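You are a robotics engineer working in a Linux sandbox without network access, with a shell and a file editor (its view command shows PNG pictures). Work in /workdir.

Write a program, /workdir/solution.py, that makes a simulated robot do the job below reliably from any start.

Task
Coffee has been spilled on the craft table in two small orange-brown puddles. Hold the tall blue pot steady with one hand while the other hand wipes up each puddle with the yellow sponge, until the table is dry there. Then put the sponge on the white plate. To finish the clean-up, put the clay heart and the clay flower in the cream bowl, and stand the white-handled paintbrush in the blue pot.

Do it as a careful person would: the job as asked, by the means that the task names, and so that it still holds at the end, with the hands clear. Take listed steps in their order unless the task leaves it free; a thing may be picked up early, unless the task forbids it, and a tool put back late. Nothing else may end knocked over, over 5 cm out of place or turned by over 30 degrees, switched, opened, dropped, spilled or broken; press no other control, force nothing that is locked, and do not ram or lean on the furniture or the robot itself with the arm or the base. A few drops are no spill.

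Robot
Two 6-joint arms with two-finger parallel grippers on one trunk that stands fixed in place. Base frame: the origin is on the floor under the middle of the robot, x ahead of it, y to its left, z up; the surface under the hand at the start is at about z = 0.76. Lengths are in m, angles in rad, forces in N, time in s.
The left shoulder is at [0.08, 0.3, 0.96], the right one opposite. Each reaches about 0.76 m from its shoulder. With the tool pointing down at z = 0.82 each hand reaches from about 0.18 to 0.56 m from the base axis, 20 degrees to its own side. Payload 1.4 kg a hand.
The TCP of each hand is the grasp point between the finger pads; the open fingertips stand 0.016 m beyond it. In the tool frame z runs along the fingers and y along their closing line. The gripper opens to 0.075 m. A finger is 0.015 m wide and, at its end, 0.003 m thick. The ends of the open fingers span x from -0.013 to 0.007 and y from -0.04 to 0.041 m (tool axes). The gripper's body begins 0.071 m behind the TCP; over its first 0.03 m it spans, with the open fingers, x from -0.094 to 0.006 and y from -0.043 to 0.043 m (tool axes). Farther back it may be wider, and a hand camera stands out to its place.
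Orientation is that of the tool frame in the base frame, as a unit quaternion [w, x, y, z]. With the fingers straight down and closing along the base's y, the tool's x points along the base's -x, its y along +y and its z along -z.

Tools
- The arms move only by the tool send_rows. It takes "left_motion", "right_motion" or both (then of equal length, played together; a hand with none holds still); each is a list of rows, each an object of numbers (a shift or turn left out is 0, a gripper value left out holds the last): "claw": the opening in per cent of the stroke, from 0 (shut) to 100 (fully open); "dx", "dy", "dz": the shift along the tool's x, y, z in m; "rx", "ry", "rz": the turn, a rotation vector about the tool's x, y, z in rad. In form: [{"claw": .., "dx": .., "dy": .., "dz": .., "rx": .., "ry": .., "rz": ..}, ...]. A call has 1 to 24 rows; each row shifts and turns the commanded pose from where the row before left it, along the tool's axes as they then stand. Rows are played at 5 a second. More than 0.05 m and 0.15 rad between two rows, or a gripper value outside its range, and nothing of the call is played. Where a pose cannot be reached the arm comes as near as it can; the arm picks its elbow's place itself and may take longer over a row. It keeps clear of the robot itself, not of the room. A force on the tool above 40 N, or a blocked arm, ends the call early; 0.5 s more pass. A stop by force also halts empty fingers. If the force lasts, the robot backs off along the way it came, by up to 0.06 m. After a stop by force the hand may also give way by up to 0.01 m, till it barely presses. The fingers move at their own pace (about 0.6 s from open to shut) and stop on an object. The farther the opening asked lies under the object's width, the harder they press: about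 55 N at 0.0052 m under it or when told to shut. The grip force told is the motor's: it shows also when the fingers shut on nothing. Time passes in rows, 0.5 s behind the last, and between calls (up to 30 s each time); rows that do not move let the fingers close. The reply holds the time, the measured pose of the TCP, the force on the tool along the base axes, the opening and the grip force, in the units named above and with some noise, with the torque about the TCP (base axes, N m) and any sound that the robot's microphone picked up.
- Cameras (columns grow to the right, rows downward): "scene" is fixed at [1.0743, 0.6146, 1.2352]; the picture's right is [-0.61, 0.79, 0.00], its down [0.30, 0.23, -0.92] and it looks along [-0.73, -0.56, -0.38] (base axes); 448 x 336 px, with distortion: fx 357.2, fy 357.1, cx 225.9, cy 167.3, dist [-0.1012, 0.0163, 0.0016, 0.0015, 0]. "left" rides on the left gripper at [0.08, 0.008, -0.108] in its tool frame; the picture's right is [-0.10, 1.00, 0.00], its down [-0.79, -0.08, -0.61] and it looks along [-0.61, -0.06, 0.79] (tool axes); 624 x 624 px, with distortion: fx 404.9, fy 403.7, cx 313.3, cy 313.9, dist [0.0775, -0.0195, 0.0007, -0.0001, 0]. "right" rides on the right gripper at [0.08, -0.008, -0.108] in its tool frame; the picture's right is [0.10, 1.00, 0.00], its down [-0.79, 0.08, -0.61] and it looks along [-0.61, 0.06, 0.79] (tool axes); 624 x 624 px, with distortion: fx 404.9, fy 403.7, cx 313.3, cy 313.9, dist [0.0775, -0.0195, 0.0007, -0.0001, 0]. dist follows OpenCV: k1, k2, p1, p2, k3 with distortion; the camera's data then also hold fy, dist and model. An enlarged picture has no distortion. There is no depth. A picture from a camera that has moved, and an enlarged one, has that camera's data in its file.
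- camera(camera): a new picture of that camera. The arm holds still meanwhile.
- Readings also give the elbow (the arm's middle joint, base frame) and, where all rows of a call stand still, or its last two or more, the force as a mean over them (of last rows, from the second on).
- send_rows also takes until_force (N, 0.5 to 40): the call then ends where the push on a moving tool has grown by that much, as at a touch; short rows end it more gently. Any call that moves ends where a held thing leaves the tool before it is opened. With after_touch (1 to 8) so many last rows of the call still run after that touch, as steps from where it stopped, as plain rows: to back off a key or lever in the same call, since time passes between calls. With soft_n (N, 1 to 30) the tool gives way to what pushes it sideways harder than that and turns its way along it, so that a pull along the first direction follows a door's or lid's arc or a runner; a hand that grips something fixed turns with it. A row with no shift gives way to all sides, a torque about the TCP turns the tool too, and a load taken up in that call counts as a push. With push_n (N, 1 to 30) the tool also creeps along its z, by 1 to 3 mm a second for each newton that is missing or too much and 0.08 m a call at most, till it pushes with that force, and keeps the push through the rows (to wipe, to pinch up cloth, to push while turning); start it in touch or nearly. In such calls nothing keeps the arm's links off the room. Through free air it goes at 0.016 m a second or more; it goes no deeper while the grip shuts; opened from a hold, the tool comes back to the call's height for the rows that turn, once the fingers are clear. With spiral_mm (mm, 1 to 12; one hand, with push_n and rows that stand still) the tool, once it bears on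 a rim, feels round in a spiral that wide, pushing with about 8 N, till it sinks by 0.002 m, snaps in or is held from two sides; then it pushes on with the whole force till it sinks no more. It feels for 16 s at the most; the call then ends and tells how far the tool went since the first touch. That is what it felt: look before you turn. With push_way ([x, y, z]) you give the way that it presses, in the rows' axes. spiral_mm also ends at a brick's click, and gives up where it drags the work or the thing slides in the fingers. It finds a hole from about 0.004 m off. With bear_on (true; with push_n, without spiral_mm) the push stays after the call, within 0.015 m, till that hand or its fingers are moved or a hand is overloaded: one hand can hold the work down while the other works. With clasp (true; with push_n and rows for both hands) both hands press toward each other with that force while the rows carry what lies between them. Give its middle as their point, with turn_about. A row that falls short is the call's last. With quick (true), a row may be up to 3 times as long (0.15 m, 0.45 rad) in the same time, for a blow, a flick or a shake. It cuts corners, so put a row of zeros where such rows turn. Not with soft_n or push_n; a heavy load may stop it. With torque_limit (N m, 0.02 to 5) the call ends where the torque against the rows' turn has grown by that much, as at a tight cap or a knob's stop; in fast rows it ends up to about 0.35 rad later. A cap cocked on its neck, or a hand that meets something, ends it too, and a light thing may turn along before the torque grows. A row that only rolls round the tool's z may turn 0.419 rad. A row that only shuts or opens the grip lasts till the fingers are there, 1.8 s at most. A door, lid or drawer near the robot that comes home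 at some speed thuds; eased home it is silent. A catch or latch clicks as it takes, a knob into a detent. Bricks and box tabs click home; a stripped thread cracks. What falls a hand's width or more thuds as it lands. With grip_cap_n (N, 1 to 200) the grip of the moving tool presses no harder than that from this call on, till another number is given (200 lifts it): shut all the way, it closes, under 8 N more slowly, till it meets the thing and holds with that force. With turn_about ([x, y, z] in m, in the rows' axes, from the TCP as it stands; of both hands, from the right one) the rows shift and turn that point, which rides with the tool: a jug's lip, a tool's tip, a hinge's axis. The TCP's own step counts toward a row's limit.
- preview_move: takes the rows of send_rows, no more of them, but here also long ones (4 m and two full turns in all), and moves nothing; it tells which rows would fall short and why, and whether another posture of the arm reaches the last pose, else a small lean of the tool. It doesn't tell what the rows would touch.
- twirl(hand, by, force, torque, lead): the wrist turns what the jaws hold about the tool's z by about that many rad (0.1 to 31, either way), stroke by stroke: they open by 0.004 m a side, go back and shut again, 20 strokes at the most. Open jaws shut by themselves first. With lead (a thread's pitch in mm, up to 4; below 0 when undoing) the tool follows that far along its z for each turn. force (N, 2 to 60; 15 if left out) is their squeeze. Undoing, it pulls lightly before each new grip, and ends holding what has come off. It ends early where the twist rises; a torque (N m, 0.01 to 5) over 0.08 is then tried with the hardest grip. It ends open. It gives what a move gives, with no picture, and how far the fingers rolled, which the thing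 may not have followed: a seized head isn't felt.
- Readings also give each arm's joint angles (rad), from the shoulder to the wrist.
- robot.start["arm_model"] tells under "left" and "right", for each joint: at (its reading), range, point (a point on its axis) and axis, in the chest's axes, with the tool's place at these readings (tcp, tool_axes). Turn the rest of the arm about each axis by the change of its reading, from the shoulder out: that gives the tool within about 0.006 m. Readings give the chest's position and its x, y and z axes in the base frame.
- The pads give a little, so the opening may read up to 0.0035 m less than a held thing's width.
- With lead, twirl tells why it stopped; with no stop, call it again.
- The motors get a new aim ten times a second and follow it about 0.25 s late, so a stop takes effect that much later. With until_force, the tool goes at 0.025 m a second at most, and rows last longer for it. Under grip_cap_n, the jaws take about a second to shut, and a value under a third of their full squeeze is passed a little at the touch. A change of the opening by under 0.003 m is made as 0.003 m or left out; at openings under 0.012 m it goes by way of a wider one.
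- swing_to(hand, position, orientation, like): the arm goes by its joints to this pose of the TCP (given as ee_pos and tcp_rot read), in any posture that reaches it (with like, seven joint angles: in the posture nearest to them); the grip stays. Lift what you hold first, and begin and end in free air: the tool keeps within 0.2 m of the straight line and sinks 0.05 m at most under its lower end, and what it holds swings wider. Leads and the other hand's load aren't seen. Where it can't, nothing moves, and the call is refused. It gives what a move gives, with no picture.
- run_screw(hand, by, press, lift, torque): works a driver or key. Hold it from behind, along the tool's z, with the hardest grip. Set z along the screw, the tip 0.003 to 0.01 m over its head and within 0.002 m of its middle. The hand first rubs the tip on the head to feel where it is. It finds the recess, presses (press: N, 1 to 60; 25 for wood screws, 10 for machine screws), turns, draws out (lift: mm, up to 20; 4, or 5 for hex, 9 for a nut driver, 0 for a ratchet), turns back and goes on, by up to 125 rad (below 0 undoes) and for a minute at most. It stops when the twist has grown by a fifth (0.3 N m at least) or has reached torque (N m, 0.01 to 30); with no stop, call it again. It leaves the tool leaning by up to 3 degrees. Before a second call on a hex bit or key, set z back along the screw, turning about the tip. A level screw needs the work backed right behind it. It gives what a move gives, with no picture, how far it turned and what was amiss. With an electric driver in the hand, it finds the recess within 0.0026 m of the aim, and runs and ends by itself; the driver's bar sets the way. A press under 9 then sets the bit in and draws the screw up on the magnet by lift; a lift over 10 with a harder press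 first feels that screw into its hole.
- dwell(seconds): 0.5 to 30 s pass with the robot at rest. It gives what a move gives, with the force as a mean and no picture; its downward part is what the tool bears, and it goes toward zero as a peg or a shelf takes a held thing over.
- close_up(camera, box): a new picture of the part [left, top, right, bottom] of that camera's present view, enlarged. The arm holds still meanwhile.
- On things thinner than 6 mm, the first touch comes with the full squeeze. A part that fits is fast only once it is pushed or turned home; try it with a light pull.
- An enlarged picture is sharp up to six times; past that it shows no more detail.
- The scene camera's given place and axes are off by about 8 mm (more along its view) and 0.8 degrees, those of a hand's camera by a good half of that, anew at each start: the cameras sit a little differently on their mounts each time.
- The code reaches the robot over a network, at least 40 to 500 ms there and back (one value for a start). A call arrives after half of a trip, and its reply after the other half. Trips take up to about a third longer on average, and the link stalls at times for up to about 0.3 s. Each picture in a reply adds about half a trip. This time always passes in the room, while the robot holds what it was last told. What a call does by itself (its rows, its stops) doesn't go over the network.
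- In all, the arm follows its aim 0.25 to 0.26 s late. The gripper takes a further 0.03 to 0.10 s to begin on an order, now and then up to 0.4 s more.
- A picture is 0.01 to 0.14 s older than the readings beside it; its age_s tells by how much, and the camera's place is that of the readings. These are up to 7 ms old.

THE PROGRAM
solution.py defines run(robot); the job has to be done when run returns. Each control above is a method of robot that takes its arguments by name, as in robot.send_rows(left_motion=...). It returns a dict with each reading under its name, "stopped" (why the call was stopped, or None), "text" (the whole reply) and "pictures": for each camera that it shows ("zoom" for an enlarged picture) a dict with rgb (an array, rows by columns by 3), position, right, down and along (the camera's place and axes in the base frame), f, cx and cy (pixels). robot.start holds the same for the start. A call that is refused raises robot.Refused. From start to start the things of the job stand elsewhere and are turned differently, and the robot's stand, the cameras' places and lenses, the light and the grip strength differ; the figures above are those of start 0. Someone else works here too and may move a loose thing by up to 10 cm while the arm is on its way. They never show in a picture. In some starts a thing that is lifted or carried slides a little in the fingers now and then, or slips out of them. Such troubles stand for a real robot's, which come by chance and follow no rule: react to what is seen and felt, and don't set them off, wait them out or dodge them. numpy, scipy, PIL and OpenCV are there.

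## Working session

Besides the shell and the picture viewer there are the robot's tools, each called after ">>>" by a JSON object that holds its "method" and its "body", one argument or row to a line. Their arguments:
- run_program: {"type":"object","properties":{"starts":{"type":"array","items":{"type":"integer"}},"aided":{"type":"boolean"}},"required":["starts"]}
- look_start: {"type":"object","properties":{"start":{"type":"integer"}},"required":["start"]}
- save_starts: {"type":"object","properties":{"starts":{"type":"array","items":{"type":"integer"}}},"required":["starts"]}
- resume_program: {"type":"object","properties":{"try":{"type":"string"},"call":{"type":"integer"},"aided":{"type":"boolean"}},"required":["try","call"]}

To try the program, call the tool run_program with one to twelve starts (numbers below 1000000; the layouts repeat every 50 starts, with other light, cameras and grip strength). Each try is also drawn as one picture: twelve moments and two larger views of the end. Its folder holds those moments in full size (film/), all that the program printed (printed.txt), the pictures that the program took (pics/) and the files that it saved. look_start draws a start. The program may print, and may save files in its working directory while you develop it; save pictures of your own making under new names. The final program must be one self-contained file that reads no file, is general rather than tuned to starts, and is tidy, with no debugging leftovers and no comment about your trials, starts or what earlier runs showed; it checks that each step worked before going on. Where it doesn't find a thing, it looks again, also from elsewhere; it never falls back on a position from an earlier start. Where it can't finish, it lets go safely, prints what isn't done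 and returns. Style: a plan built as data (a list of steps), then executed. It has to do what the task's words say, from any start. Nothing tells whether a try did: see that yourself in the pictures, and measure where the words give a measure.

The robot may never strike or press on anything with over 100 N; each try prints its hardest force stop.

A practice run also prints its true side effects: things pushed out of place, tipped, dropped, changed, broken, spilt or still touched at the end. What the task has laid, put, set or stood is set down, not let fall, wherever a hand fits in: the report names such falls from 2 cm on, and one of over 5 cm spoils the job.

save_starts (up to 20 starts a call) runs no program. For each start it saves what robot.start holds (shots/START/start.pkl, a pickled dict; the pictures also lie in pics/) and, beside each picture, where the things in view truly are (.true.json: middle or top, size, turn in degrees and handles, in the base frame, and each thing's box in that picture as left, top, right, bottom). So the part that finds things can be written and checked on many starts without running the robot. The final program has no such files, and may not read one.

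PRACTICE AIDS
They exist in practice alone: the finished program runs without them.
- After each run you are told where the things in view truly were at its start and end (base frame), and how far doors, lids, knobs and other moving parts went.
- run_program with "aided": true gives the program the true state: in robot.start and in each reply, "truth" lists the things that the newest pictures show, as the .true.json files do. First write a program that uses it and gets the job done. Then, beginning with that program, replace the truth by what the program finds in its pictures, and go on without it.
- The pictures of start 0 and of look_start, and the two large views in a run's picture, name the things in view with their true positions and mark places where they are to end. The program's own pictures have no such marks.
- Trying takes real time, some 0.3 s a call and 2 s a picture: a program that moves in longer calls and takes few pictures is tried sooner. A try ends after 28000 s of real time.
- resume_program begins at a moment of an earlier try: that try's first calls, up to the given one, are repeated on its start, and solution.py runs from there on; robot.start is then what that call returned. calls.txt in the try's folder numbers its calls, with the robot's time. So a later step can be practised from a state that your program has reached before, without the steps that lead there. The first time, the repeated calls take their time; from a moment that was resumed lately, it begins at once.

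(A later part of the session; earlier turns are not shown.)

```bash
cd /workdir && cat parts/p6_plan.py parts/p7_look.py
```

```text
# -------------------------------------------------------------------------- grasps

PAD = np.array([(x, 0, 0.016 - up) for up in np.arange(0, 0.04, 0.001)
                for x in np.arange(0.0065, -0.008 - 0.8 * up, -0.001)])


@dataclass(frozen=True)
class Handling:
    """How a thing is taken between the fingers."""
    tips: float         # height of the fingertips over the table
    top: float          # height up to which the pads touch it
    force: float
    most_lean: float    # of the fingers' broad side towards the table
    give: float = 0.0   # how much narrower it may get in the grip


HANDLING = {"pot": Handling(0.072, 0.095, 20, 10 * DEG),
            "bowl": Handling(0.052, 0.068, 20, 10 * DEG),
            "sponge": Handling(0.011, 0.032, 8.5, 20 * DEG, 0.035),
            "heart": Handling(0.003, 0.009, 30, 25 * DEG),
            "flower": Handling(0.002, 0.013, 45, 15 * DEG),
            "brush": Handling(0.002, 0.009, 45, 30 * DEG)}


@dataclass(eq=False)
class Grasp:
    name: str
    hold: np.ndarray    # the tool's pose in the thing's frame
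    width: float
    cost: float

    @property
    def opening(self):
        return min(self.width + 0.026, FULL_OPENING)

    @property
    def release(self):
        return min(self.width + 0.01 + HANDLING[self.name].give, FULL_OPENING)

    @property
    def load(self):
        """Points of the held thing in the tool frame."""
        return apply(np.linalg.inv(self.hold), SHAPES[self.name].points)

    def is_like(self, other):
        return self.name == other.name and abs(self.hold[:3, 1] @ other.hold[:3, 1]) > np.cos(18 * DEG)


def rim_pinches(outline):
    """Pinches of a flat thing's rim that still hold when they are aimed some millimetres off."""
    rim = np.vstack([outline + (np.roll(outline, 1, 0) - outline) * k / 8 for k in range(8)])
    offsets = np.arange(-0.04, 0.04, 0.001)
    for angle in np.arange(0, np.pi, 5 * DEG):
        axes = turn("z", angle)[:2, :2]
        along, across = (rim @ axes).T
        touched = abs(across - offsets[:, None]) < 0.006
        high, low = np.where(touched, along, -1).argmax(1), np.where(touched, along, 1).argmin(1)
        width = along[high] - along[low]
        chord = np.arctan2(across[high] - across[low], width)
        slant = np.max([abs(chord + np.arctan(np.gradient(along[end], offsets))) for end in (high, low)], 0)
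        fails = (slant > 25 * DEG) | (width > 0.066) | (width < 0.04)
        leeway = abs(offsets[:, None] - offsets[fails]).min(1)
        k = leeway.argmax()
        if leeway[k] > 0.0045:
            middle = axes @ (along[low[k]] + width[k] / 2, offsets[k])
            yield *middle, angle, width[k], 0.008 / leeway[k] + slant[k] + 0.025 / (FULL_OPENING - width[k])


def pinches(name):
    """Where a thing can be pinched, in its own frame: x, y, closing direction, width and cost."""
    if name in HOLLOWS:
        radius = HOLLOWS[name][-1][0] + 0.002
        return [(*radius * heading(angle), angle, 0.005, 0) for angle in np.arange(0, 2 * np.pi, 15 * DEG)]
    if name == "sponge":
        return [(x, 0, np.pi / 2, 0.06, 25 * abs(x)) for x in (-0.012, 0, 0.012)]
    if name == "brush":
        return [(x, 0, np.pi / 2, 0.007, 10 * abs(x - 0.03)) for x in (-0.02, 0, 0.02, 0.035, 0.05)]
    return list(rim_pinches(SHAPES[name].outline))


@lru_cache
def grasps(name):
    handling, found = HANDLING[name], []
    places, flare = pinches(name), np.eye(4)
    if name in HOLLOWS:
        slope = np.arctan2(*np.diff(HOLLOWS[name], axis=0)[-1])
        flare = shift(z=handling.top) @ turn("y", slope) @ shift(z=-handling.top)
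    for tilt in np.arange(-handling.most_lean, 46 * DEG, 5 * DEG):
        pad = apply(tool_pose((0, 0, 0), 0, tilt), PAD)
        rise = handling.tips - pad[:, 2].min()
        touching = pad[pad[:, 2] + rise < handling.top, 0]
        back = touching.min() + np.ptp(touching) / 2 if name in HOLLOWS else touching.mean()
        found += [Grasp(name, shift(x, y) @ turn("z", angle) @ flare @ turn("z", side)
                        @ tool_pose((-back, 0, rise), 0, tilt), width, cost + 0.5 * tilt**2)
                  for x, y, angle, width, cost in places for side in (-np.pi / 2, np.pi / 2)]
    return found


def grasps_of(thing):
    """The grasps for a thing as it now lies."""
    if thing.upturned is None:
        return grasps(thing.name)
    tipped = (replace(grasp, hold=thing.upturned @ grasp.hold @ MIRROR) for grasp in grasps(thing.name))
    return [grasp for grasp in tipped if apply(grasp.hold, OPEN_TIPS)[:, 2].min() > 0.008]


# ------------------------------------------------------------------------- targets

SQUEEZED_SPONGE = (0.033, 0.02)     # half length and half width of what it surely touches


@dataclass
class Target:
    """Ways to bring a held thing somewhere: for each, the thing's poses in order, and a cost."""
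    ways: np.ndarray
    costs: np.ndarray
    upright: bool = False       # the thing ends standing, so the hand has to leave it sideways


def tightness(gap):
    """The cost of passing something this closely."""
    return np.where(gap > 0.003, 0.008 / np.clip(gap, 0.003, 0.04) - 0.2, np.inf)


def lowered(poses, height):
    """Ways that come straight down on each of the poses from this height."""
    return shift(z=np.linspace(height, 0, 4)) @ poses[:, None]


def lying_in(name, dish, layer):
    """The thing laid in the middle of a dish, on a layer of what lies there already."""
    yaw, tip_x, tip_y = every(np.arange(0, 360, 15) * DEG, (-0.15, 0, 0.15), (-0.15, 0, 0.15))
    poses = turn("x", tip_x) @ turn("y", tip_y) @ turn("z", yaw)
    points, wall = apply(poses, SHAPES[name].points), np.array(HOLLOWS[dish.name])
    floor = np.maximum(np.interp(norm(points[..., :2]), *wall.T), wall[0, 1] + layer)
    rest = shift(*dish.xy, TABLE + (floor - points[..., 2]).max(1)) @ poses
    return Target(lowered(rest, wall[-1, 1] + 0.015 - layer), 4 * np.hypot(tip_x, tip_y))


def standing_in(pot):
    """The brush stood on its handle's end on the pot's floor, leaning a little."""
    toward, lean, spin = every(np.arange(0, 360, 45), (8, 16), np.arange(0, 360, 15)) * DEG
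    foot = shift(*pot.xy, TABLE + HOLLOWS["pot"][0][1]) @ turn("z", toward) @ shift(-0.045 * np.tan(lean))
    rest = foot @ turn("y", lean - np.pi / 2) @ turn("x", spin) @ shift(BRUSH_HALF, 0, -SHAPES["brush"].level)
    return Target(lowered(rest, 0.115), 1.5 * lean, upright=True)


def leaning_in(pot):
    """The poses in which the brush may come to rest against the pot's rim."""
    toward, lean, aside = every(np.arange(0, 360, 3) * DEG, np.arange(6, 36, 1.5) * DEG, (-0.004, 0, 0.004))
    rim = shift(*pot.xy, TABLE + SHAPES["pot"].level) @ turn("z", toward) @ shift(0.028, aside)
    return rim @ turn("y", lean - np.pi / 2) @ shift(BRUSH_HALF - 0.09 / np.cos(lean), 0, -SHAPES["brush"].level)


def gap_of_thing(name, poses, things):
    return gap_to_things(at_height(apply(poses, SHAPES[name].points), 0.0), things)


def wiping(puddle, things):
    """The sponge set down at one corner of a puddle and led round it, over all of its edge."""
    ways, costs = [], []
    for yaw, (margin, cost) in product(np.arange(0, 360, 10) * DEG, ((0.012, 0), (0.004, 0.6), (-0.004, 1.5))):
        local = puddle @ turn("z", yaw)[:2, :2]
        spare = SQUEEZED_SPONGE - np.ptp(local, axis=0) / 2
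        half = np.maximum(-spare, 0.008) + margin
        for ahead in {0.0, max(spare[0] - 0.005, 0.0)}:     # a small stain may also go under one end
            middle = (local.min(0) + local.max(0)) / 2 - (ahead, 0)
            lap = middle + half * [(-1, -1), (-1, -1), (-1, 0), (-1, 1), (0, 1), (1, 1), (1, 0), (1, -1), (0, -1)]
            ways.append(turn("z", yaw) @ shift(*lap.T, TABLE + np.r_[0.03, np.zeros(8)]))
            costs.append(cost + 10 * ahead)
    ways = np.array(ways)
    return Target(ways, costs + tightness(gap_of_thing("sponge", ways, things).min(1) + 0.004))


# ------------------------------------------------------------------------ planning

SAFE_HEIGHT = 0.105     # over the table, clear of anything that may stand on it
COST = itemgetter(0)    # of an option


class Job:
    """The arms, what is known about the table, and how to get about on it."""

    def __init__(self, robot):
        self.robot = robot
        self.arms = {hand: Arm(robot, hand) for hand in SIDE}
        self.views = []             # of the table as it was at first
        self.things = {}            # what stands on the table itself
        self.lost = set()           # things whose place is only a guess
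        self.doubts = Counter()     # how often a close view has not shown a thing
        self.failed_grasps = []
        self.homes = {}             # where the things stood at first
        self.put_away = []
        self.puddles = []           # the points of each puddle that is still wet
        self.moved_last = None
        self.bare = (0.2, 0.9)      # x from the table's front edge to the mat

    def other(self, arm):
        return next(other for other in self.arms.values() if other is not arm)

    def holder(self, name):
        return next((arm for arm in self.arms.values() if arm.grasp and arm.grasp.name == name), None)

    def free_arms(self):
        return [arm for arm in self.arms.values() if arm is not self.holder("pot")]

    def lose(self, thing):
        self.things[thing.name] = thing
        self.lost.add(thing.name)

    def distrust(self, name):
        """Something is amiss at this thing: it and its neighbours are to be looked at again."""
        self.lost |= {thing.name for thing in self.besides() if not self.holder(thing.name)
                      and norm(thing.xy - self.things[name].xy) < SHAPES[thing.name].size + 0.18}

    def besides(self, *names):
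        return [thing for thing in self.things.values() if thing.name not in names]

    def gaps(self, arm, poses, balls, ignore=None):
        """How far the arm stays from table, things and other arm at these tool poses; fingertips may touch the table."""
        placed, other = arm_balls(arm.hand, poses, balls), self.other(arm)
        taken = arm_balls(other.hand, np.array([other.pose, *other.way_out, *other.reserved]), other.balls)
        x, _, z, radius = np.moveaxis(placed, -1, 0)
        over_table = np.where(radius > 0.004, z - TABLE, 1)
        over_mat = np.maximum(self.bare[1] + 0.005 - x, z - TABLE - 0.005)
        return np.stack([(np.minimum(over_table, over_mat) - radius).min(-1),
                         gap_to_things(placed, self.besides(ignore)),
                         gap_to_balls(placed, taken.reshape(-1, 4)) - 0.015], -1)

    def way_costs(self, arm, ways, balls, limits, ignore=None):
        """The cost of each way of tool poses; infinite if it is blocked or costs more than its limit."""
        room = joint_room(arm.model.joints(ways)).min(1)
        costs = np.where(room > 0.05, 0.06 / np.clip(room, 0.05, 0.6) - 0.1, np.inf)
        open_ways = costs < limits
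        if open_ways.any():
            costs[open_ways] += tightness(self.gaps(arm, ways[open_ways], balls, ignore).min((1, 2)))
        return np.where(costs < limits, costs, np.inf)

    def best_way(self, arm, grasp, target, limit=np.inf):
        """The cost and the tool poses of the best way to a target with this grasp."""
        ways = target.ways @ grasp.hold
        whole = np.concatenate([ways, backing_off(ways[:, -1])], 1) if target.upright else ways
        costs = target.costs + self.way_costs(arm, whole, hand_balls(arm.hand, grasp.release),
                                              min(limit, 99) - target.costs, grasp.name)
        return costs.min(), ways[costs.argmin()]

    def open_grasps(self, thing, arms):
        """The cost, arm and grasp of each way to take a thing, cheapest first."""
        candidates, options = grasps_of(thing), []
        ways = approach(thing.pose @ np.array([grasp.hold for grasp in candidates]))
        for arm in arms:
            balls = hand_balls(arm.hand, max(grasp.opening for grasp in candidates))
            options += [(cost + grasp.cost + sum(map(grasp.is_like, self.failed_grasps)), arm, grasp)
                        for cost, grasp in zip(self.way_costs(arm, ways, balls, np.inf, thing.name), candidates)]
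        return sorted((option for option in options if np.isfinite(option[0])), key=COST)

    def best_grasp(self, thing, arms, targets):
        """The cost, arm and grasp with which a thing is best taken and brought to all the targets."""
        best = (np.inf, None, None)
        for cost, arm, grasp in self.open_grasps(thing, arms):
            for k, target in enumerate(targets):
                least = sum(later.costs.min() for later in targets[k:])
                if cost + least + 0.1 >= best[0]:
                    break
                cost += self.best_way(arm, grasp, target, best[0] - cost)[0]
            else:
                best = min(best, (cost, arm, grasp), key=COST)
        return best

    def room_for(self, name, poses):
        """How much bare, dry table a thing has round it at each of these poses."""
        points = apply(poses, SHAPES[name].points)
        room = [gap_of_thing(name, poses, self.besides(name)),
                points[..., 0].min(-1) - self.bare[0] - 0.01, self.bare[1] + 0.02 - points[..., 0].max(-1)]
        return np.min(room + [cKDTree(wet).query(points[..., :2])[0].min(-1) for wet in self.puddles], 0)

    def lying_costs(self, name, poses, arms, targets):
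        """For each pose in which a thing might be left on the table: the cost of going on from there."""
        room = self.room_for(name, poses)
        free, costs = room > 0.01, np.full(len(poses), np.inf)
        for arm, grasp in product(arms, grasps(name)[::3] if free.any() else []):
            first = self.way_costs(arm, approach(poses[free] @ grasp.hold), hand_balls(arm.hand, grasp.opening),
                                   costs[free] - grasp.cost, name)
            if np.isfinite(first).any():
                onward = sum(self.best_way(arm, grasp, target)[0] for target in targets)
                costs[free] = np.minimum(costs[free], grasp.cost + 2 * first + onward)
        return costs + tightness(room - 0.007)

    def parking(self, name, arms, targets):
        """The thing laid on bare table, where it can be taken anew and brought to the targets."""
        x, y, yaw = every(np.linspace(*self.bare, 7)[1:-1], np.arange(-0.42, 0.43, 0.06), np.arange(0, 360, 30) * DEG)
        poses = shift(x, y, TABLE) @ turn("z", yaw)
        return Target(lowered(poses, 0.05), self.lying_costs(name, poses, arms, targets))

    def best_push(self, thing, arms, targets):
        """The cost, arm and tool poses for sliding a thing with shut fingers to where it can be grasped."""
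        toward, length = every(np.arange(0, 360, 20) * DEG, (0.03, 0.05, 0.075, 0.1, 0.13))
        slides = shift(*(np.linspace(0, length, 5).T * heading(toward).T[..., None]))
        costs = 10 * length + self.lying_costs(thing.name, slides[:, -1] @ thing.pose, arms, targets)
< truncated lines 300-306 >
...[abs(across) < 0.015].min() - slack)[:, None] * heading(toward[k])
            start = tool_pose(at_height(behind, 0.0), azimuth(arm.hand, thing.xy) + yaw, tilt, roll=roll)
            start[:, 2, 3] = TABLE + 0.004 - apply(start, PAD)[..., 2].min(1)
            touch = shift(*(slack - 0.004) * heading(toward[k])[:, None]) @ start
            ways = np.concatenate([approach(start), slides[k, 1:] @ touch[:, None]], 1)
            balls = hand_balls(arm.hand, 0.0)
            total = costs[k] + 40 * slack + tightness(gap_to_things(place_balls(start, balls), [thing]))
            total += self.way_costs(arm, ways, balls, min(best[0], 99) - total, thing.name)
            best = min(best, (total.min(), arm, ways[total.argmin()]), key=COST)
        return best

    def aside(self, dish, thing, arms, targets):
        """A dish slid to about where it stood at first, so that it is out of a thing's way."""
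        toward, length = every(np.arange(0, 360, 30) * DEG, (0.018, 0.034))
        places = self.homes[dish.name] + length[:, None] * heading(toward)
        ways = shift(*np.linspace((0, 0), places - dish.xy, 4).T) @ dish.pose
        gaps = gap_of_thing(dish.name, ways, self.besides(dish.name))
        costs = (np.where(norm(places - dish.xy) > 0.013, 25 * length, np.inf)
                 + tightness(self.room_for(dish.name, ways[:, -1]))
                 + tightness(gaps[:, 1:].min(1) - np.minimum(gaps[:, 0], 0)))
        for k in np.flatnonzero(np.isfinite(costs)):
            self.things[dish.name] = replace(dish, xy=places[k])
            costs[k] += self.best_grasp(thing, arms, targets())[0]
        self.things[dish.name] = dish
        return Target(ways, costs)

    def route(self, arm, goal, height):
        """Joint readings to pass on the shortest clear way to a tool pose, at this height if possible."""
        balls, ends = arm.balls, np.array([arm.aim, arm.model.joints(goal)])

        def room_at(joints):
            poses = arm.model.pose(joints)
            return poses[:, :3, 3], self.gaps(arm, poses, balls), gap_to_table(place_balls(poses, balls))

        def detours(pose):
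            up, back, tilt = every((0.035, 0.07, 0.11, 0.16), (0, 0.03, 0.08), (0, 0.35))
            frame = shift(*pose[:3, 3]) @ turn("z", azimuth(arm.hand, pose[:3, 3]))
            joints = arm.model.joints(frame @ shift(-back, 0, up) @ turn("y", -tilt) @ np.linalg.inv(frame) @ pose)
            return list(np.clip(joints[joint_room(joints) > -0.25], JOINT_LOW + 0.04, JOINT_HIGH - 0.04))

        @lru_cache(None)
        def leg(a, b):
            """The least gap and height between two nodes; near the ends, less is asked for."""
            places, gaps, heights = room_at(joint_line(nodes[a], nodes[b], 0.05))
            away = places[:, None] - end_places
            tight = gaps < (end_gaps - 0.002 + 0.15 * norm(away)[..., None]).min(1)
            low = heights < (end_heights - 0.004 + 0.7 * norm(away[..., :2])).min(1)
            return gaps[tight].min(initial=1), heights[low].min(initial=1)

        end_places, end_gaps, end_heights = room_at(ends)
        outward = [ends[0], *detours(arm.model.pose(ends[0])), arm.model.joints(rest_pose(arm.hand))]
        nodes = outward + detours(goal) + [ends[1]]
        routes = [(0, a, b, len(nodes) - 1) for a in range(len(outward)) for b in range(len(outward), len(nodes))]
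        routes.sort(key=lambda route: joint_distance(np.diff([nodes[k] for k in route], axis=0)).sum())
        for needed, route in product(((0.028, height), (0.015, height), (0.015, 0.02), (0.006, 0.01)), routes):
            if all(np.greater(leg(a, b), needed).all() for a, b in (route[:2], route[2:], route[1:3])):
                return [nodes[k] for k in sorted(set(route))]
        raise Blocked(f"the {arm.hand} arm has no clear way")

    def move(self, arm, goal):
        corners = self.route(arm, goal, 0.03 if arm is self.holder("sponge") else SAFE_HEIGHT)
        step, self.moved_last = 0.08 if arm.grasp else 0.12, arm
        arm.drive(np.vstack([[*joint_line(a, b, step), b] for a, b in zip(corners, corners[1:])]))


def rest_pose(hand):
    return tool_pose((0.3, 0.36 * SIDE[hand], 0.98), 0.25 * SIDE[hand], 5 * DEG)


def approach(poses):
    """Ways down to each grasping pose, from where the hand's camera sees what lies under the fingers."""
    slant = np.maximum(-poses[..., 2, 0], 0)
    hover = shift(z=0.065 + 0.05 * slant) @ poses @ shift(0.012 + 0.04 * slant, 0, -0.012)
    return np.stack([hover, shift(z=0.025) @ poses, poses], -3)


def backing_off(poses):
    """Ways on which the open fingers come off a standing thing."""
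    return np.stack([shift(z=0.015) @ poses, shift(z=0.025) @ poses @ shift(z=-0.06)], -3)


# ------------------------------------------------------------------------- looking

SURVEY = ((0.34, 0.26, 1.02, 0, 3), (0.46, 0.36, 1.0, -75, 20), (0.44, 0.17, 1.0, -40, 18),
          (0.53, 0.24, 0.95, 0, 25), (0.46, 0.2, 1.0, 85, 20), (0.38, 0.4, 0.98, 20, 5))   # x, y, z, roll, tilt


def survey_poses(hand, aside=0.0):
    for x, y, z, roll, tilt in SURVEY:
        position = (x, (y + aside) * SIDE[hand], z)
        yield tool_pose(position, azimuth(hand, position), tilt * DEG, roll=-roll * DEG * SIDE[hand])


def calibrate(job):
    """Picture the table from many poses of both hands and fit the arms to it; returns the views."""
    views, tips = [], {}
    for aside in (0.0, 0.05, -0.03):
        for arm in job.arms.values():
            groups = {FULL_OPENING: [], 0.0: []}
            if job.robot.start[f"{arm.hand}_grip_width"] > FULL_OPENING - 0.001:
                groups[FULL_OPENING].append(View(job.robot.start["pictures"][arm.hand], arm.hand))
            for k, pose in enumerate(survey_poses(arm.hand, aside)):
                opening = FULL_OPENING if k in (0, len(SURVEY) - 1) else 0.0
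                job.move(arm, pose)
                arm.open_to(opening)
                groups[opening].append(arm.picture())
            for opening, group in groups.items():
                mask = gripper_mask(group)
                for view in group:
                    view.free = (~grow(mask, 6)).astype(np.uint8)
                    view.free[len(mask) * 5 // 6:] = 0
                views += group
                if opening:
                    rays = fingertip_rays(group[0], mask)
                    miss = meet_level(ArmModel(arm.hand).mount(), rays, OPEN_TIPS[:, 2]) - OPEN_TIPS[:, :2]
                    if abs(miss).max() < 0.035 and norm(miss[0] - miss[1]) < 0.025:
                        tips[arm.hand] = rays
        matches = match_views(views)
        if matches and len({*matches[0], *matches[1]}) >= 2 * len(SURVEY):
            models, miss = fit_arms(views, matches, tips)
            if miss < 0.003:
                for hand, model in models.items():
                    job.arms[hand].model = model
                for view in views:
                    view.pose = models[view.hand].pose(view.joints) @ models[view.hand].mount()
                return views
    raise Trouble("the pictures of the table do not agree with each other")


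def vantages(job, arm, points, ignore, facing):
    """Tool poses from which the hand's camera sees the points: for each, its cost, the arm and the pose."""
    middle, other = points.mean(0), job.other(arm)
    yaw, tilt, roll, distance, aside = every(np.linspace(-1, 1, 5), np.linspace(0, 1.25, 6), np.linspace(-1.5, 1.5, 5),
                                             (0.22, 0.28, 0.35, 0.45), (-0.5, 0, 0.5))
    poses = (tool_pose(middle, azimuth(arm.hand, middle) + yaw, tilt, roll=roll)
             @ shift(distance * (0.3 - 0.2 * abs(aside)) - 0.08, distance * aside, 0.108 - distance))
    joints = arm.model.joints(poses)
    travel = joint_distance(joints - arm.aim)
    usable = ((joint_room(joints) > 0.06) & (travel > 0.3) & (job.gaps(arm, poses, arm.balls).min(1) > 0.03)
              & (gap_to_table(place_balls(poses, arm.balls)) > SAFE_HEIGHT))
    if not usable.any():
        return []
    across_body = ramp(-SIDE[arm.hand] * joints[:, 0], 0.9, 1.4)
    poses, effort = poses[usable], (0.25 * travel + abs(aside) + 0.5 * yaw**4 + 3 * across_body)[usable]
    view = arm.locate(View(job.robot.start["pictures"][arm.hand], arm.hand))
    pixels = view.project(apply(arm.model.pose(view.joints) @ np.linalg.inv(poses), points))
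    seen = cv2.remap(view.free, pixels.astype(np.float32), None, cv2.INTER_NEAREST) > 0
    cameras = (poses @ arm.model.mount())[:, :3, 3]
    rays = at_height(points[:, None] + (cameras[:, None] - points)[:, :, None] * np.linspace([0.08], [0.7], 12), 0.0)
    seen &= gap_to_things(rays, job.besides(ignore)) > 0
    seen &= gap_to_balls(rays, arm_balls(other.hand, other.pose, other.balls)) > 0.008
    offset = cameras - middle
    slant = norm(np.cross(offset, facing)) / (offset @ facing)
    costs = 8 * (1 - seen.mean(1)) + slant**2 + 3 * norm(offset) + effort
    return [(cost, arm, pose) for cost, pose in zip(costs, poses)]


def look(job, arm):
    """A view by one hand's camera, without what the other arm hides in it."""
    view, other = arm.locate(arm.picture()), job.other(arm)
    for *centre, radius in arm_balls(other.hand, other.pose, hand_balls(other.hand, other.opening)):
        depth = (centre - view.pose[:3, 3]) @ view.pose[:3, 2]
        if depth > 0.05:
            pixel = view.project(np.array(centre)).astype(int).tolist()
            cv2.circle(view.free, pixel, round(view.focal[0] * (radius + 0.008) / depth), 0, -1)
    return view


def look_at(job, points, arms, ignore=None, facing=(0, 0, 1)):
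    """A view of the points from the side that they face, by the best placed of these arms at a new pose."""
    options = [option for arm in arms for option in vantages(job, arm, points, ignore, facing)]
    for _, arm, pose in sorted(options, key=COST)[:24:3]:
        with suppress(Blocked):
            job.move(arm, pose)
            return look(job, arm)
    raise Trouble("no hand can get a view")


def ring(xy, radius, z):
    return at_height(xy + radius * heading(np.linspace(0, 2 * np.pi, 16, endpoint=False)), z)


def disc(xy, radius, z):
    return np.vstack([ring(xy, radius, z), ring(xy, radius / 2, z)[::2]])


def seek(job, guess):
    """Look for a thing where it may be, then round about, then all over the table."""
    name, shape = guess.name, SHAPES[guess.name]
    under = [thing for thing in job.besides() if (name, thing.name) == ("sponge", "plate")]
    others = [thing for thing in job.besides(*job.lost) if thing not in under]
    across = sorted(np.arange(-0.5, 0.55, 0.2), key=lambda y: abs(y - guess.xy[1]))
    for place in [guess.xy, guess.xy, *ring(guess.xy, 0.1, 0)[::4, :2], *((np.mean(job.bare), y) for y in across)]:
        place = np.clip(place, *WORK_AREA)
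        for _ in range(2):
            view = look_at(job, disc(place, shape.size + 0.025, TABLE + shape.level), job.free_arms(), name)
            thing = find(name, [view], others, (place - 0.24, place + 0.24))
            if name == "flower" and thing.is_sure(0.75, 0.8):
                thing = either_way_up(thing, view)
            if thing.is_sure(0.97 if name == "brush" else 0.75) or thing.is_sure(0.6, 0.8) and thing.lies_like(guess):
                base = HOLLOWS["plate"][0][1] if gap_of_thing(name, thing.pose, under) < -0.015 else 0.0
                return replace(thing, base=base, contents=guess.contents)
            if not thing.is_sure(0.5, 0.8):
                break
            place = thing.xy            # a likely but unsure find gets a look of its own
    return None


def locate_all(job, but=None):
    """Find the lost things again; what is nowhere to be seen is forgotten."""
    for name in (name for name in SHAPES if name in job.lost - {but}):
        job.things[name] = seek(job, job.things[name])
        job.lost.remove(name)
        if not job.things[name]:
            del job.things[name]


def locate(job, name, but=None):
    locate_all(job, but)
    if name not in job.things:
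        raise Stuck(f"the {name} is nowhere to be seen")
    return job.things[name]


def confirm(job, name, view):
    """Check that a thing is still where it was, and take its exact place if the view shows enough of it."""
    known, others, reach = job.things[name], job.besides(name), SHAPES[name].size + 0.1
    if known.upturned is not None:      # from close by, its tipped face may be seen edge-on
        return known
    here = refine(known, [view], others)
    best = find(name, [view], others, (known.xy - reach, known.xy + reach), known.base)
    leniency = 0.1 * min(job.doubts[name], 2)
    elsewhere = best.is_sure(0.45, max(1, here.fit + 0.12 + leniency)) and norm(best.xy - here.xy) > 0.006
    if elsewhere or here.in_view > 0.15 and here.fit < 0.56 - leniency:
        job.doubts[name] += 1
        if elsewhere:
            job.lose(best)
        else:
            job.distrust(name)
        raise Trouble(f"the {name} is not seen where it was")
    if here.is_sure(0.6, 0.75):
        job.things[name] = here
    return job.things[name]


def watch_brush(job, arm):
    """The other hand's view of the brush over the pot; checks that it has not swivelled in the fingers."""
    watcher, pot, hold = job.other(arm), job.things["pot"], arm.grasp.hold
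    points = np.vstack([pot.rim, apply(arm.pose, arm.grasp.load[::4])])
    side = arm.pose[:3, 1] * np.sign(arm.pose[:2, 1] @ (SHOULDER[watcher.hand][:2] - pot.xy))
    angles = np.arange(-90, 91) * DEG
    holds = hold @ shift(z=0.012) @ turn("y", angles) @ shift(z=-0.012)
    scores = []
    for steepness in (1.6, 0.8, 0.6):
        view = look_at(job, points, [watcher], "pot", side + (0, 0, steepness))
        scores.append(rod_scores(view, arm.pose @ np.linalg.inv(holds)) - 0.1 * ramp(abs(angles), 0, 15 * DEG))
        mean = np.convolve(np.mean(scores, 0), np.ones(3) / 3, "same")
        if abs(angles[mean > mean.max() - 0.2]).max() < 12 * DEG and mean.max() > 0.55:
            break
    if abs(angles[mean.argmax()]) > 6 * DEG and mean.max() > 0.5:
        arm.grasp = replace(arm.grasp, hold=holds[mean.argmax()])
        raise Trouble("the brush has swivelled in the fingers")
    return view


def wet_points(job, puddle, faintest):
    """The points in and round a puddle that still look stained, or that could not be seen."""
    grid = Grid(puddle.min(0) - 0.06, puddle.max(0) + 0.06, 0.001)
    away = cKDTree(puddle).query(grid.xy)[0]
    unseen, stained = away < 0.003, np.zeros(grid.shape, bool)
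    for _ in range(4):
        wanted = grid.xy[grow(unseen, 8)]
        view = look_at(job, at_height(wanted[::1 + len(wanted) // 40], TABLE), job.free_arms())
        stain, seen = stain_map(view, grid, job.besides(), away > 0.008)
        stained |= grow(stain > faintest, -2) & (away < 0.015)
        unseen &= ~seen
        if not unseen.any():
            break
    return grid.xy[stained | unseen]
```

```bash
cd /workdir && cat parts/p8_steps.py
```

```text
# ------------------------------------------------------------------------ handling

DESTINATION = {"sponge": "plate", "heart": "bowl", "flower": "bowl", "brush": "pot"}


def filling(job, dish):
    return sum(SHAPES[name].level for name in job.put_away if DESTINATION[name] == dish.name)


def destination(job, name):
    place = locate(job, DESTINATION[name])
    place.contents = ()
    return standing_in(place) if name == "brush" else lying_in(name, place, filling(job, place))


def holds(arm):
    """Whether the fingers still feel what they have taken."""
    return bool(arm.grasp) and arm.squeeze > 2 and arm.opening > 0.0025


def close_on(job, arm, grasp):
    """Hover over a thing, look at it once more, come down round it and shut the fingers on it."""
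    handling = HANDLING[grasp.name]
    arm.open_to(min(arm.opening, grasp.opening))
    job.move(arm, approach(job.things[grasp.name].pose @ grasp.hold)[0])
    arm.open_to(grasp.opening)
    hover, above, pose = approach(confirm(job, grasp.name, look(job, arm)).pose @ grasp.hold)
    arm.way_out = [above, hover]
    arm.follow(above)
    arm.settle(above, 0.003)
    confirm(job, grasp.name, look(job, arm))
    arm.slide(pose)
    if arm.pose[2, 3] - pose[2, 3] < 0.012:
        arm.settle(pose, 0.002)
    if arm.pose[2, 3] - pose[2, 3] < 0.005:
        arm.grip(0.0, handling.force)
        arm.grasp = grasp
    if not (holds(arm) and -0.008 - handling.give < arm.opening - grasp.width < 0.008):
        arm.grasp = None
        job.failed_grasps.append(grasp)
        job.distrust(grasp.name)
        arm.open_to(grasp.opening)
        raise Trouble(f"the fingers did not get round the {grasp.name}")


def pick_up(job, arm, grasp):
    close_on(job, arm, grasp)
    del job.things[grasp.name]
    arm.withdraw()
    if not holds(arm):
        raise Trouble(f"the {grasp.name} did not come up")


def way_to(job, arm, target):
    cost, way = job.best_way(arm, arm.grasp, target)
    if not np.isfinite(cost):
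        name = arm.grasp.name
        let_go(job)
        raise Trouble(f"the {name} cannot be brought there in this grasp")
    return way


def set_down(job, arm, way, check=lambda: None):
    """Lower what the hand holds until it rests, let go and come away; check is called on the way."""
    grasp = arm.grasp
    arm.way_out = [way[0]]
    for leg in (way[:2], way[2:-1]):
        arm.follow(*leg)
        check()
    for depth in np.arange(0, 0.026, 0.005):
        goal = shift(z=-depth) @ way[-1]
        if joint_room(arm.model.joints(goal)) < 0.015:
            break
        arm.slide(goal)
        if arm.pose[2, 3] - goal[2, 3] > (0.003 if depth else 0.007):
            break
    eased = shift(z=0.003) @ arm.pose
    arm.follow(eased)
    arm.settle(eased, 0.002)
    if not holds(arm):
        raise Trouble(f"the {grasp.name} slipped")
    job.lose(arm.held)
    arm.grasp = None
    arm.grip(grasp.release)
    if arm.opening < grasp.release - 0.001:                     # the fingers bear on the dish's wall
        arm.grip(arm.opening - 0.003)
    if (arm.pose @ np.linalg.inv(grasp.hold))[2, 0] > 0.7:      # a standing thing is left sideways
        arm.open_to(0.04)
        arm.way_out = list(backing_off(eased))
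    arm.withdraw()


def park(job, arm, target):
    cost, way = job.best_way(arm, arm.grasp, target)
    if not np.isfinite(cost):
        raise Stuck(f"there is no room to put the {arm.grasp.name} down")
    job.move(arm, way[0])
    set_down(job, arm, way)


def unhand(arm):
    opening, arm.grasp = arm.grasp.opening, None
    arm.grip(opening)
    arm.withdraw()


def release_pot(job):
    if job.holder("pot"):
        unhand(job.holder("pot"))


def rest(job, arm):
    if joint_distance(arm.model.joints(rest_pose(arm.hand)) - arm.aim) > 0.05:
        job.move(arm, rest_pose(arm.hand))


def push(job, arm, thing, way):
    arm.open_to(0.0)
    job.move(arm, way[0])
    confirm(job, thing.name, look(job, arm))
    arm.way_out = [way[-2], way[-2] @ np.linalg.inv(way[2]) @ way[0]]
    job.lose(replace(thing, xy=thing.xy + (way[-1] - way[2])[:2, 3]))
    arm.follow(way[1])
    arm.settle(way[2], 0.002)
    arm.slide(way[-1], 0.005)
    arm.slide(way[-1])
    arm.withdraw()


def slide_dish(job, arm, grasp, target):
    end = job.best_way(arm, grasp, target)[1][-1]
    close_on(job, arm, grasp)
    try:
        arm.slide(shift(z=0.003) @ arm.pose)
        arm.slide(shift(z=0.003) @ end, 0.004)
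        arm.settle(shift(z=0.002) @ end, 0.003)
        arm.slide(shift(z=-0.002) @ end)
    finally:
        job.lose(arm.held)
        arm.way_out = list(approach(arm.pose)[1::-1])
        unhand(arm)


def rearrange(job, thing, arms, targets):
    """Make a thing graspable: lay it elsewhere, or push it clear, or else ease a dish away from it."""
    parking = job.parking(thing.name, arms, targets())
    _, arm, grasp = job.best_grasp(thing, job.free_arms(), [parking])
    if arm:
        pick_up(job, arm, grasp)
        return park(job, arm, parking)
    _, arm, way = job.best_push(thing, arms, targets())
    if arm:
        return push(job, arm, thing, way)
    for dish in (locate(job, "pot"), locate(job, "bowl")):
        aside = job.aside(dish, thing, arms, targets)
        _, arm, grasp = job.best_grasp(dish, job.free_arms(), [aside])
        if arm:
            return slide_dish(job, arm, grasp, aside)
    raise Stuck(f"there is no way to grasp the {thing.name}")


def take(job, name, arms, targets):
    """Pick a thing up so that it can be brought to what targets() lists; returns the arm that holds it."""
    for _ in range(6):
        if job.holder(name):
            return job.holder(name)
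        thing, places = locate(job, name), targets()
        clear_hands(job)
        _, arm, grasp = job.best_grasp(thing, arms, places)
        if arm:
            pick_up(job, arm, grasp)
        elif job.holder("pot"):
            release_pot(job)
        else:
            rearrange(job, thing, arms, targets)
    raise Stuck(f"the {name} is too hard to get at")


def lies_in_place(job, name):
    """Whether a thing has left the fingers over its dish, and is seen in it."""
    guess, place = job.things.get(name), job.things.get(DESTINATION[name])
    if not (name in job.lost and place and norm(guess.xy - place.xy) < SHAPES[place.name].size + 0.01):
        return False
    place = locate(job, place.name, but=name)
    if name == "brush":
        place.contents = (STANDING_BRUSH,)
    base = HOLLOWS[place.name][0][1] + filling(job, place)
    reach = SHAPES[place.name].size + SHAPES[name].size
    for _ in range(4):
        if name == "brush":
            view = look_at(job, disc(place.xy, 0.07, TABLE + 0.16), job.free_arms(), "pot")
            if brush_scores(view, leaning_in(place)).max() > 0.55:
                return True
        else:
            view = look_at(job, disc(place.xy, 0.05, TABLE + base + 0.02), job.free_arms())
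            thing = find(name, [view], [], (place.xy - reach, place.xy + reach), base)
            least_fit = 0.7 if thing.lies_like(guess) else 0.87
            if thing.is_sure(0.7, least_fit) and norm(thing.xy - place.xy) < 0.55 * SHAPES[place.name].size:
                return True
    return False


# --------------------------------------------------------------------------- steps

def survey(job):
    job.views = views = calibrate(job)
    job.things, job.lost = {}, set()
    for name in SHAPES:
        job.things[name] = find(name, views, job.besides(*job.lost))
        if not job.things[name].is_sure():
            job.lost.add(name)
    bare = find_bare_table(views, job.besides(*job.lost))
    if bare is None:
        raise Trouble("the table's edges are not seen")
    job.bare = bare
    locate_all(job)
    job.homes = {name: thing.xy for name, thing in job.things.items()}


def seek_puddles(job):
    puddles = find_puddles(job.views, job.besides(), job.bare)
    if len(puddles) < 2:
        job.views += [look_at(job, disc((np.mean(job.bare), y), 0.13, TABLE), job.free_arms())
                      for y in (-0.36, -0.12, 0.12, 0.36)]
        raise Trouble("the two puddles are not seen")
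    job.puddles = puddles[:2]


def take_sponge(job):
    def targets():
        return [*(wiping(puddle, job.besides("sponge")) for puddle in job.puddles), destination(job, "sponge")]

    hand = "left" if job.puddles[0][:, 1].mean() > locate(job, "pot").xy[1] else "right"
    return take(job, "sponge", [job.arms[hand]], targets)


def hold_pot(job):
    wiper = take_sponge(job)
    if job.holder("pot"):
        return
    pot, arm = job.things["pot"], job.other(wiper)
    targets = [wiping(puddle, job.besides()) for puddle in job.puddles]
    candidates, options = job.open_grasps(pot, [arm]), []
    for cost, _, grasp in candidates[::1 + len(candidates) // 50]:
        with arm.reserving(approach(pot.pose @ grasp.hold)):
            options.append((cost + sum(job.best_way(wiper, wiper.grasp, target)[0] for target in targets), grasp))
    cost, grasp = min(options, key=COST, default=(np.inf, None))
    if not np.isfinite(cost):
        let_go(job)
        raise Trouble("no hold on the pot leaves room to wipe")
    close_on(job, arm, grasp)


def wipe_puddles(job):
    while job.puddles:
        wet = job.puddles[0]
        for faintest in (0.05, 0.08, 0.12, 0.12):
            recover(job)
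            hold_pot(job)
            arm = job.holder("sponge")
            hover, *lap = way_to(job, arm, wiping(wet, job.besides()))
            a, b, c, d = shift(z=-0.012) @ lap[::2]
            job.move(arm, hover)
            arm.way_out = [hover]
            arm.follow(a, b, c, d, a, c, b, d, c, b, a, d, a, step=0.008)
            arm.withdraw()
            wet = wet_points(job, job.puddles[0], faintest)
            if not len(wet):
                break
        else:
            raise Trouble("a puddle is still wet")
        job.puddles.pop(0)


def bring(job, name):
    place = DESTINATION[name]
    arm = watcher = take(job, name, job.free_arms(), lambda: [destination(job, name)])
    rest(job, job.other(arm))
    way, planned_at = way_to(job, arm, destination(job, name)), job.things[place].xy
    job.move(arm, way[0])
    if name == "brush":
        watcher = job.other(arm)
        with arm.reserving([*way, *backing_off(way[-1])]):
            view = watch_brush(job, arm)
    else:
        view = look(job, watcher)
    way = shift(*confirm(job, place, view).xy - planned_at) @ way
    set_down(job, arm, way, lambda: confirm(job, place, look(job, watcher)))


def put_away(job, name):
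    if not lies_in_place(job, name):
        bring(job, name)
        if not lies_in_place(job, name):
            job.lost.add(DESTINATION[name])
            raise Trouble(f"the {name} is not seen in its place")
    del job.things[name]
    job.lost.remove(name)
    job.put_away.append(name)


def clear_hands(job):
    for arm in sorted(job.free_arms(), key=lambda arm: arm is not job.moved_last):
        with suppress(Blocked):         # the other arm may have to make way first
            rest(job, arm)
    for arm in job.free_arms():
        rest(job, arm)


def let_go(job):
    release_pot(job)
    for arm in job.arms.values():
        if arm.grasp:
            name, hold = arm.grasp.name, arm.grasp.hold     # the table turns back what has swivelled too far
            arm.grasp = min(grasps(name), key=lambda grasp: norm(twist_between(grasp.hold, hold)))
            rest(job, job.other(arm))
            park(job, arm, job.parking(name, [arm], []))


def recover(job):
    """Note what has left the fingers, and come away from the table."""
    for arm in job.arms.values():
        if arm.grasp:
            arm.read(job.robot.dwell(seconds=0.5))
            if not holds(arm):
                job.lose(arm.held)
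                job.failed_grasps.append(arm.grasp)
                arm.grasp = None
    for arm in job.free_arms():
        arm.withdraw()
```

```bash
cd /workdir && cat parts/p9_run.py; cat dev/build.sh dev/resume.py dev/trace.py dev/ed.py
```

```text
# ---------------------------------------------------------------------------- plan

@dataclass(frozen=True)
class Step:
    text: str
    action: callable
    arguments: tuple = ()
    needs: str = "look over the table"      # the step without which it is left out
    tries: int = 8


PLAN = [
    Step("look over the table", survey, needs="", tries=3),
    Step("find the puddles", seek_puddles, tries=3),
    Step("take the sponge", take_sponge, needs="find the puddles"),
    Step("hold the pot steady", hold_pot, needs="take the sponge"),
    Step("wipe the puddles dry", wipe_puddles, needs="hold the pot steady"),
    Step("let go of the pot", release_pot),
    Step("put the sponge on the plate", put_away, ("sponge",)),
    Step("put the clay heart in the bowl", put_away, ("heart",)),
    Step("put the clay flower in the bowl", put_away, ("flower",)),
    Step("stand the paintbrush in the pot", put_away, ("brush",)),
    Step("take the hands clear", clear_hands, needs=""),
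]
AFTER_FAILURE = Step("put down what is held", let_go)


def carry_out(job, step):
    for _ in range(step.tries):
        try:
            recover(job)
            step.action(job, *step.arguments)
            return True
        except (Trouble, Stuck, job.robot.Refused) as trouble:
            print(f"{step.text}: {trouble}")
            if isinstance(trouble, Stuck):
                break
    return False


def run(robot):
    job, undone = Job(robot), []
    for step in PLAN:
        if step.needs in undone or not carry_out(job, step):
            undone.append(step.text)
            carry_out(job, AFTER_FAILURE)
    print("Not done: " + "; ".join(undone) if undone else "All done.")
# usage: build.sh [final]   (default: with tracing)
cd /workdir; cat parts/p*.py > solution.py; [ "$1" = final ] || cat dev/trace.py >> solution.py; python3 -c "import solution"
_run2=run
def run(robot):
    robot.start["pictures"]={h:robot.camera(camera=h)["pictures"][h] for h in SIDE}
    _run2(robot)


# ---- dev tracing
import pickle as _pickle, time as _time
_N=dict(pot='brush pot',bowl='cereal bowl',plate='side plate',sponge='sponge',flower='clay flower',heart='clay heart',brush='flat paintbrush')
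_G={'views':[],'job':None,'r':None}
def _p(*a): print(f"[{_G['r'].n}]",*a)
def _th(t): return f'{t.name}({t.xy[0]:.3f},{t.xy[1]:.3f},{wrap(t.yaw)/DEG:.0f}) s{t.score/max(t.in_view,.01):.2f} v{t.in_view:.2f}'
class _Rec:
    def __init__(s, r):
        s._r=r; s.start=r.start; s.Refused=r.Refused; s.log=[]; s.truth={}; s.n=0; _G['r']=s; s._t(r.start)
    def _t(s, rep):
        job=_G['job']
        for t in rep.get('truth') or []:
            if not(isinstance(t,dict) and 'centre' in t): continue
            n=next((k for k,v in _N.items() if v==t['name']),None)
            if not n: continue
            c=np.array(t['centre']); old=s.truth.get(n); s.truth[n]=c; arm=job and job.holder(n)
            if arm and n!='pot':
                if arm.hand+'_ee_pos' not in rep: continue
                import copy; arm=copy.copy(arm); arm.read(rep)
                e=apply(np.linalg.inv(arm.pose),c[None])[0]-apply(np.linalg.inv(arm.grasp.hold),np.array([[0,0,SHAPES[n].solids[-1][3]/2]]))[0]
                if norm(e-_G.get(('e',n),1))>.004:
                    _G['e',n]=e; _p('   inhand',n,(e*1e3).round(),'tilt',t.get('tilt'),round(np.degrees(np.arccos((arm.pose@np.linalg.inv(arm.grasp.hold))[2,2]))),'w',arm.opening,'at',c)
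            elif old is not None and norm(c-old)>.006: _p('   TRUTH moved',n,old,c,t.get('yaw'),t.get('tilt'))
    def __getattr__(s, name):
        def call(**kw):
            assert s.n<380,'too long'
            rep=getattr(s._r,name)(**kw); s.n+=1; s.log.append((name,kw,{k:v for k,v in rep.items() if k!='pictures'})); s._t(rep)
            return rep
        return call
def _wrap(name,post):
    f=globals()[name]
    def g(*a,**k):
        r=f(*a,**k); post(r,*a,**k); return r
    globals()[name]=g
def _see(r,*a,**k):
    o=_G.get('see')
    if not(o and o[0]==_G['r'].n and o[1].name==r.name and norm(o[1].xy-r.xy)<.003): _p('   see',_th(r))
    _G['see']=(_G['r'].n,r)
_wrap('refine',_see)
_wrap('fit_arms',lambda r,v,m,t:_p('cal miss',round(r[1]*1e3,2),'views',len({*m[0],*m[1]}),len(v),list(t)))
_wrap('calibrate',lambda r,*a:_G['views'].extend((0,v) for v in r))
_wrap('wet_points',lambda r,*a:_p('   wet',len(r)))
_wrap('find_puddles',lambda r,v,t,b:_p('puddles',[(len(p),p.mean(0).round(3).tolist()) for p in r],b) or _G.update(puddles=list(r)))
_ji=Job.__init__
def _j(s,r): _ji(s,r); _G['job']=s
Job.__init__=_j
_wrap('look',lambda v,*a:_G['views'].append((_G['r'].n,v)))
_wrap('brush_scores',lambda r,*a:_p('   brush score',r.max().round(2)))
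_co=close_on
def close_on(job,arm,g,*a):
    _p('grasp',g.name,arm.hand,f'w{g.width*1e3:.0f} tilt{np.degrees(np.arcsin(-g.hold[2,0])):.0f} c{g.cost:.1f}',g.hold[:2,3]); _co(job,arm,g,*a); _p(f'   held w{arm.opening*1e3:.1f} F{arm.squeeze}')
_cs=carry_out
def carry_out(job,step): _p('STEP',step.text); return _cs(job,step)
_run=run
def run(robot):
    import sys,io
    np.set_printoptions(precision=3,suppress=True,linewidth=190)
    r=_Rec(robot); real=sys.stdout; sys.stdout=buf=io.StringIO()
    try: _run(r)
    finally:
        sys.stdout=real; open('trace.txt','w').write(buf.getvalue())
        print('\n'.join(l for l in buf.getvalue().split('\n') if l and l[0]!='['))
        _pickle.dump(dict(log=r.log,views=[(n,{k:(cv2.imencode('.png',x)[1] if k in('rgb','free') else x) for k,x in v.__dict__.items()}) for n,v in _G['views']],puddles=_G.get('puddles'),cal={h:a.model.values for h,a in _G['job'].arms.items()}),open('log.pkl','wb')); import resource; print('cpu',round(_time.process_time()),'MB',resource.getrusage(0).ru_maxrss//1000)
_ra=rearrange
def rearrange(job,t,*a): _p('REARRANGE',t.name); _ra(job,t,*a)
_sl=Arm.slide
def _s(s,pose,*a,**k):
    _sl(s,pose,*a,**k)
    if s.grasp: _p('     slide miss',((s.pose-pose)[:3,3]*1e3).round(1))
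Arm.slide=_s
_wrap('rod_scores',lambda r,*a:_p('   rod',r.max().round(2),r.argmax()-90,r[87:94].max().round(2)))
import glob
def F(n): return glob.glob(f'/workdir/parts/p{n}_*.py')[0]
def sub(n,a,b):
    s=open(F(n)).read(); assert a in s,(n,a); open(F(n),'w').write(s.replace(a,b))
def span(n,a,b,new):
    "replace from the start of a up to (not including) b; b=None: to the end"
    s=open(F(n)).read(); i=s.index(a); j=s.index(b,i+1) if b else len(s); open(F(n),'w').write(s[:i]+new+s[j:])
```

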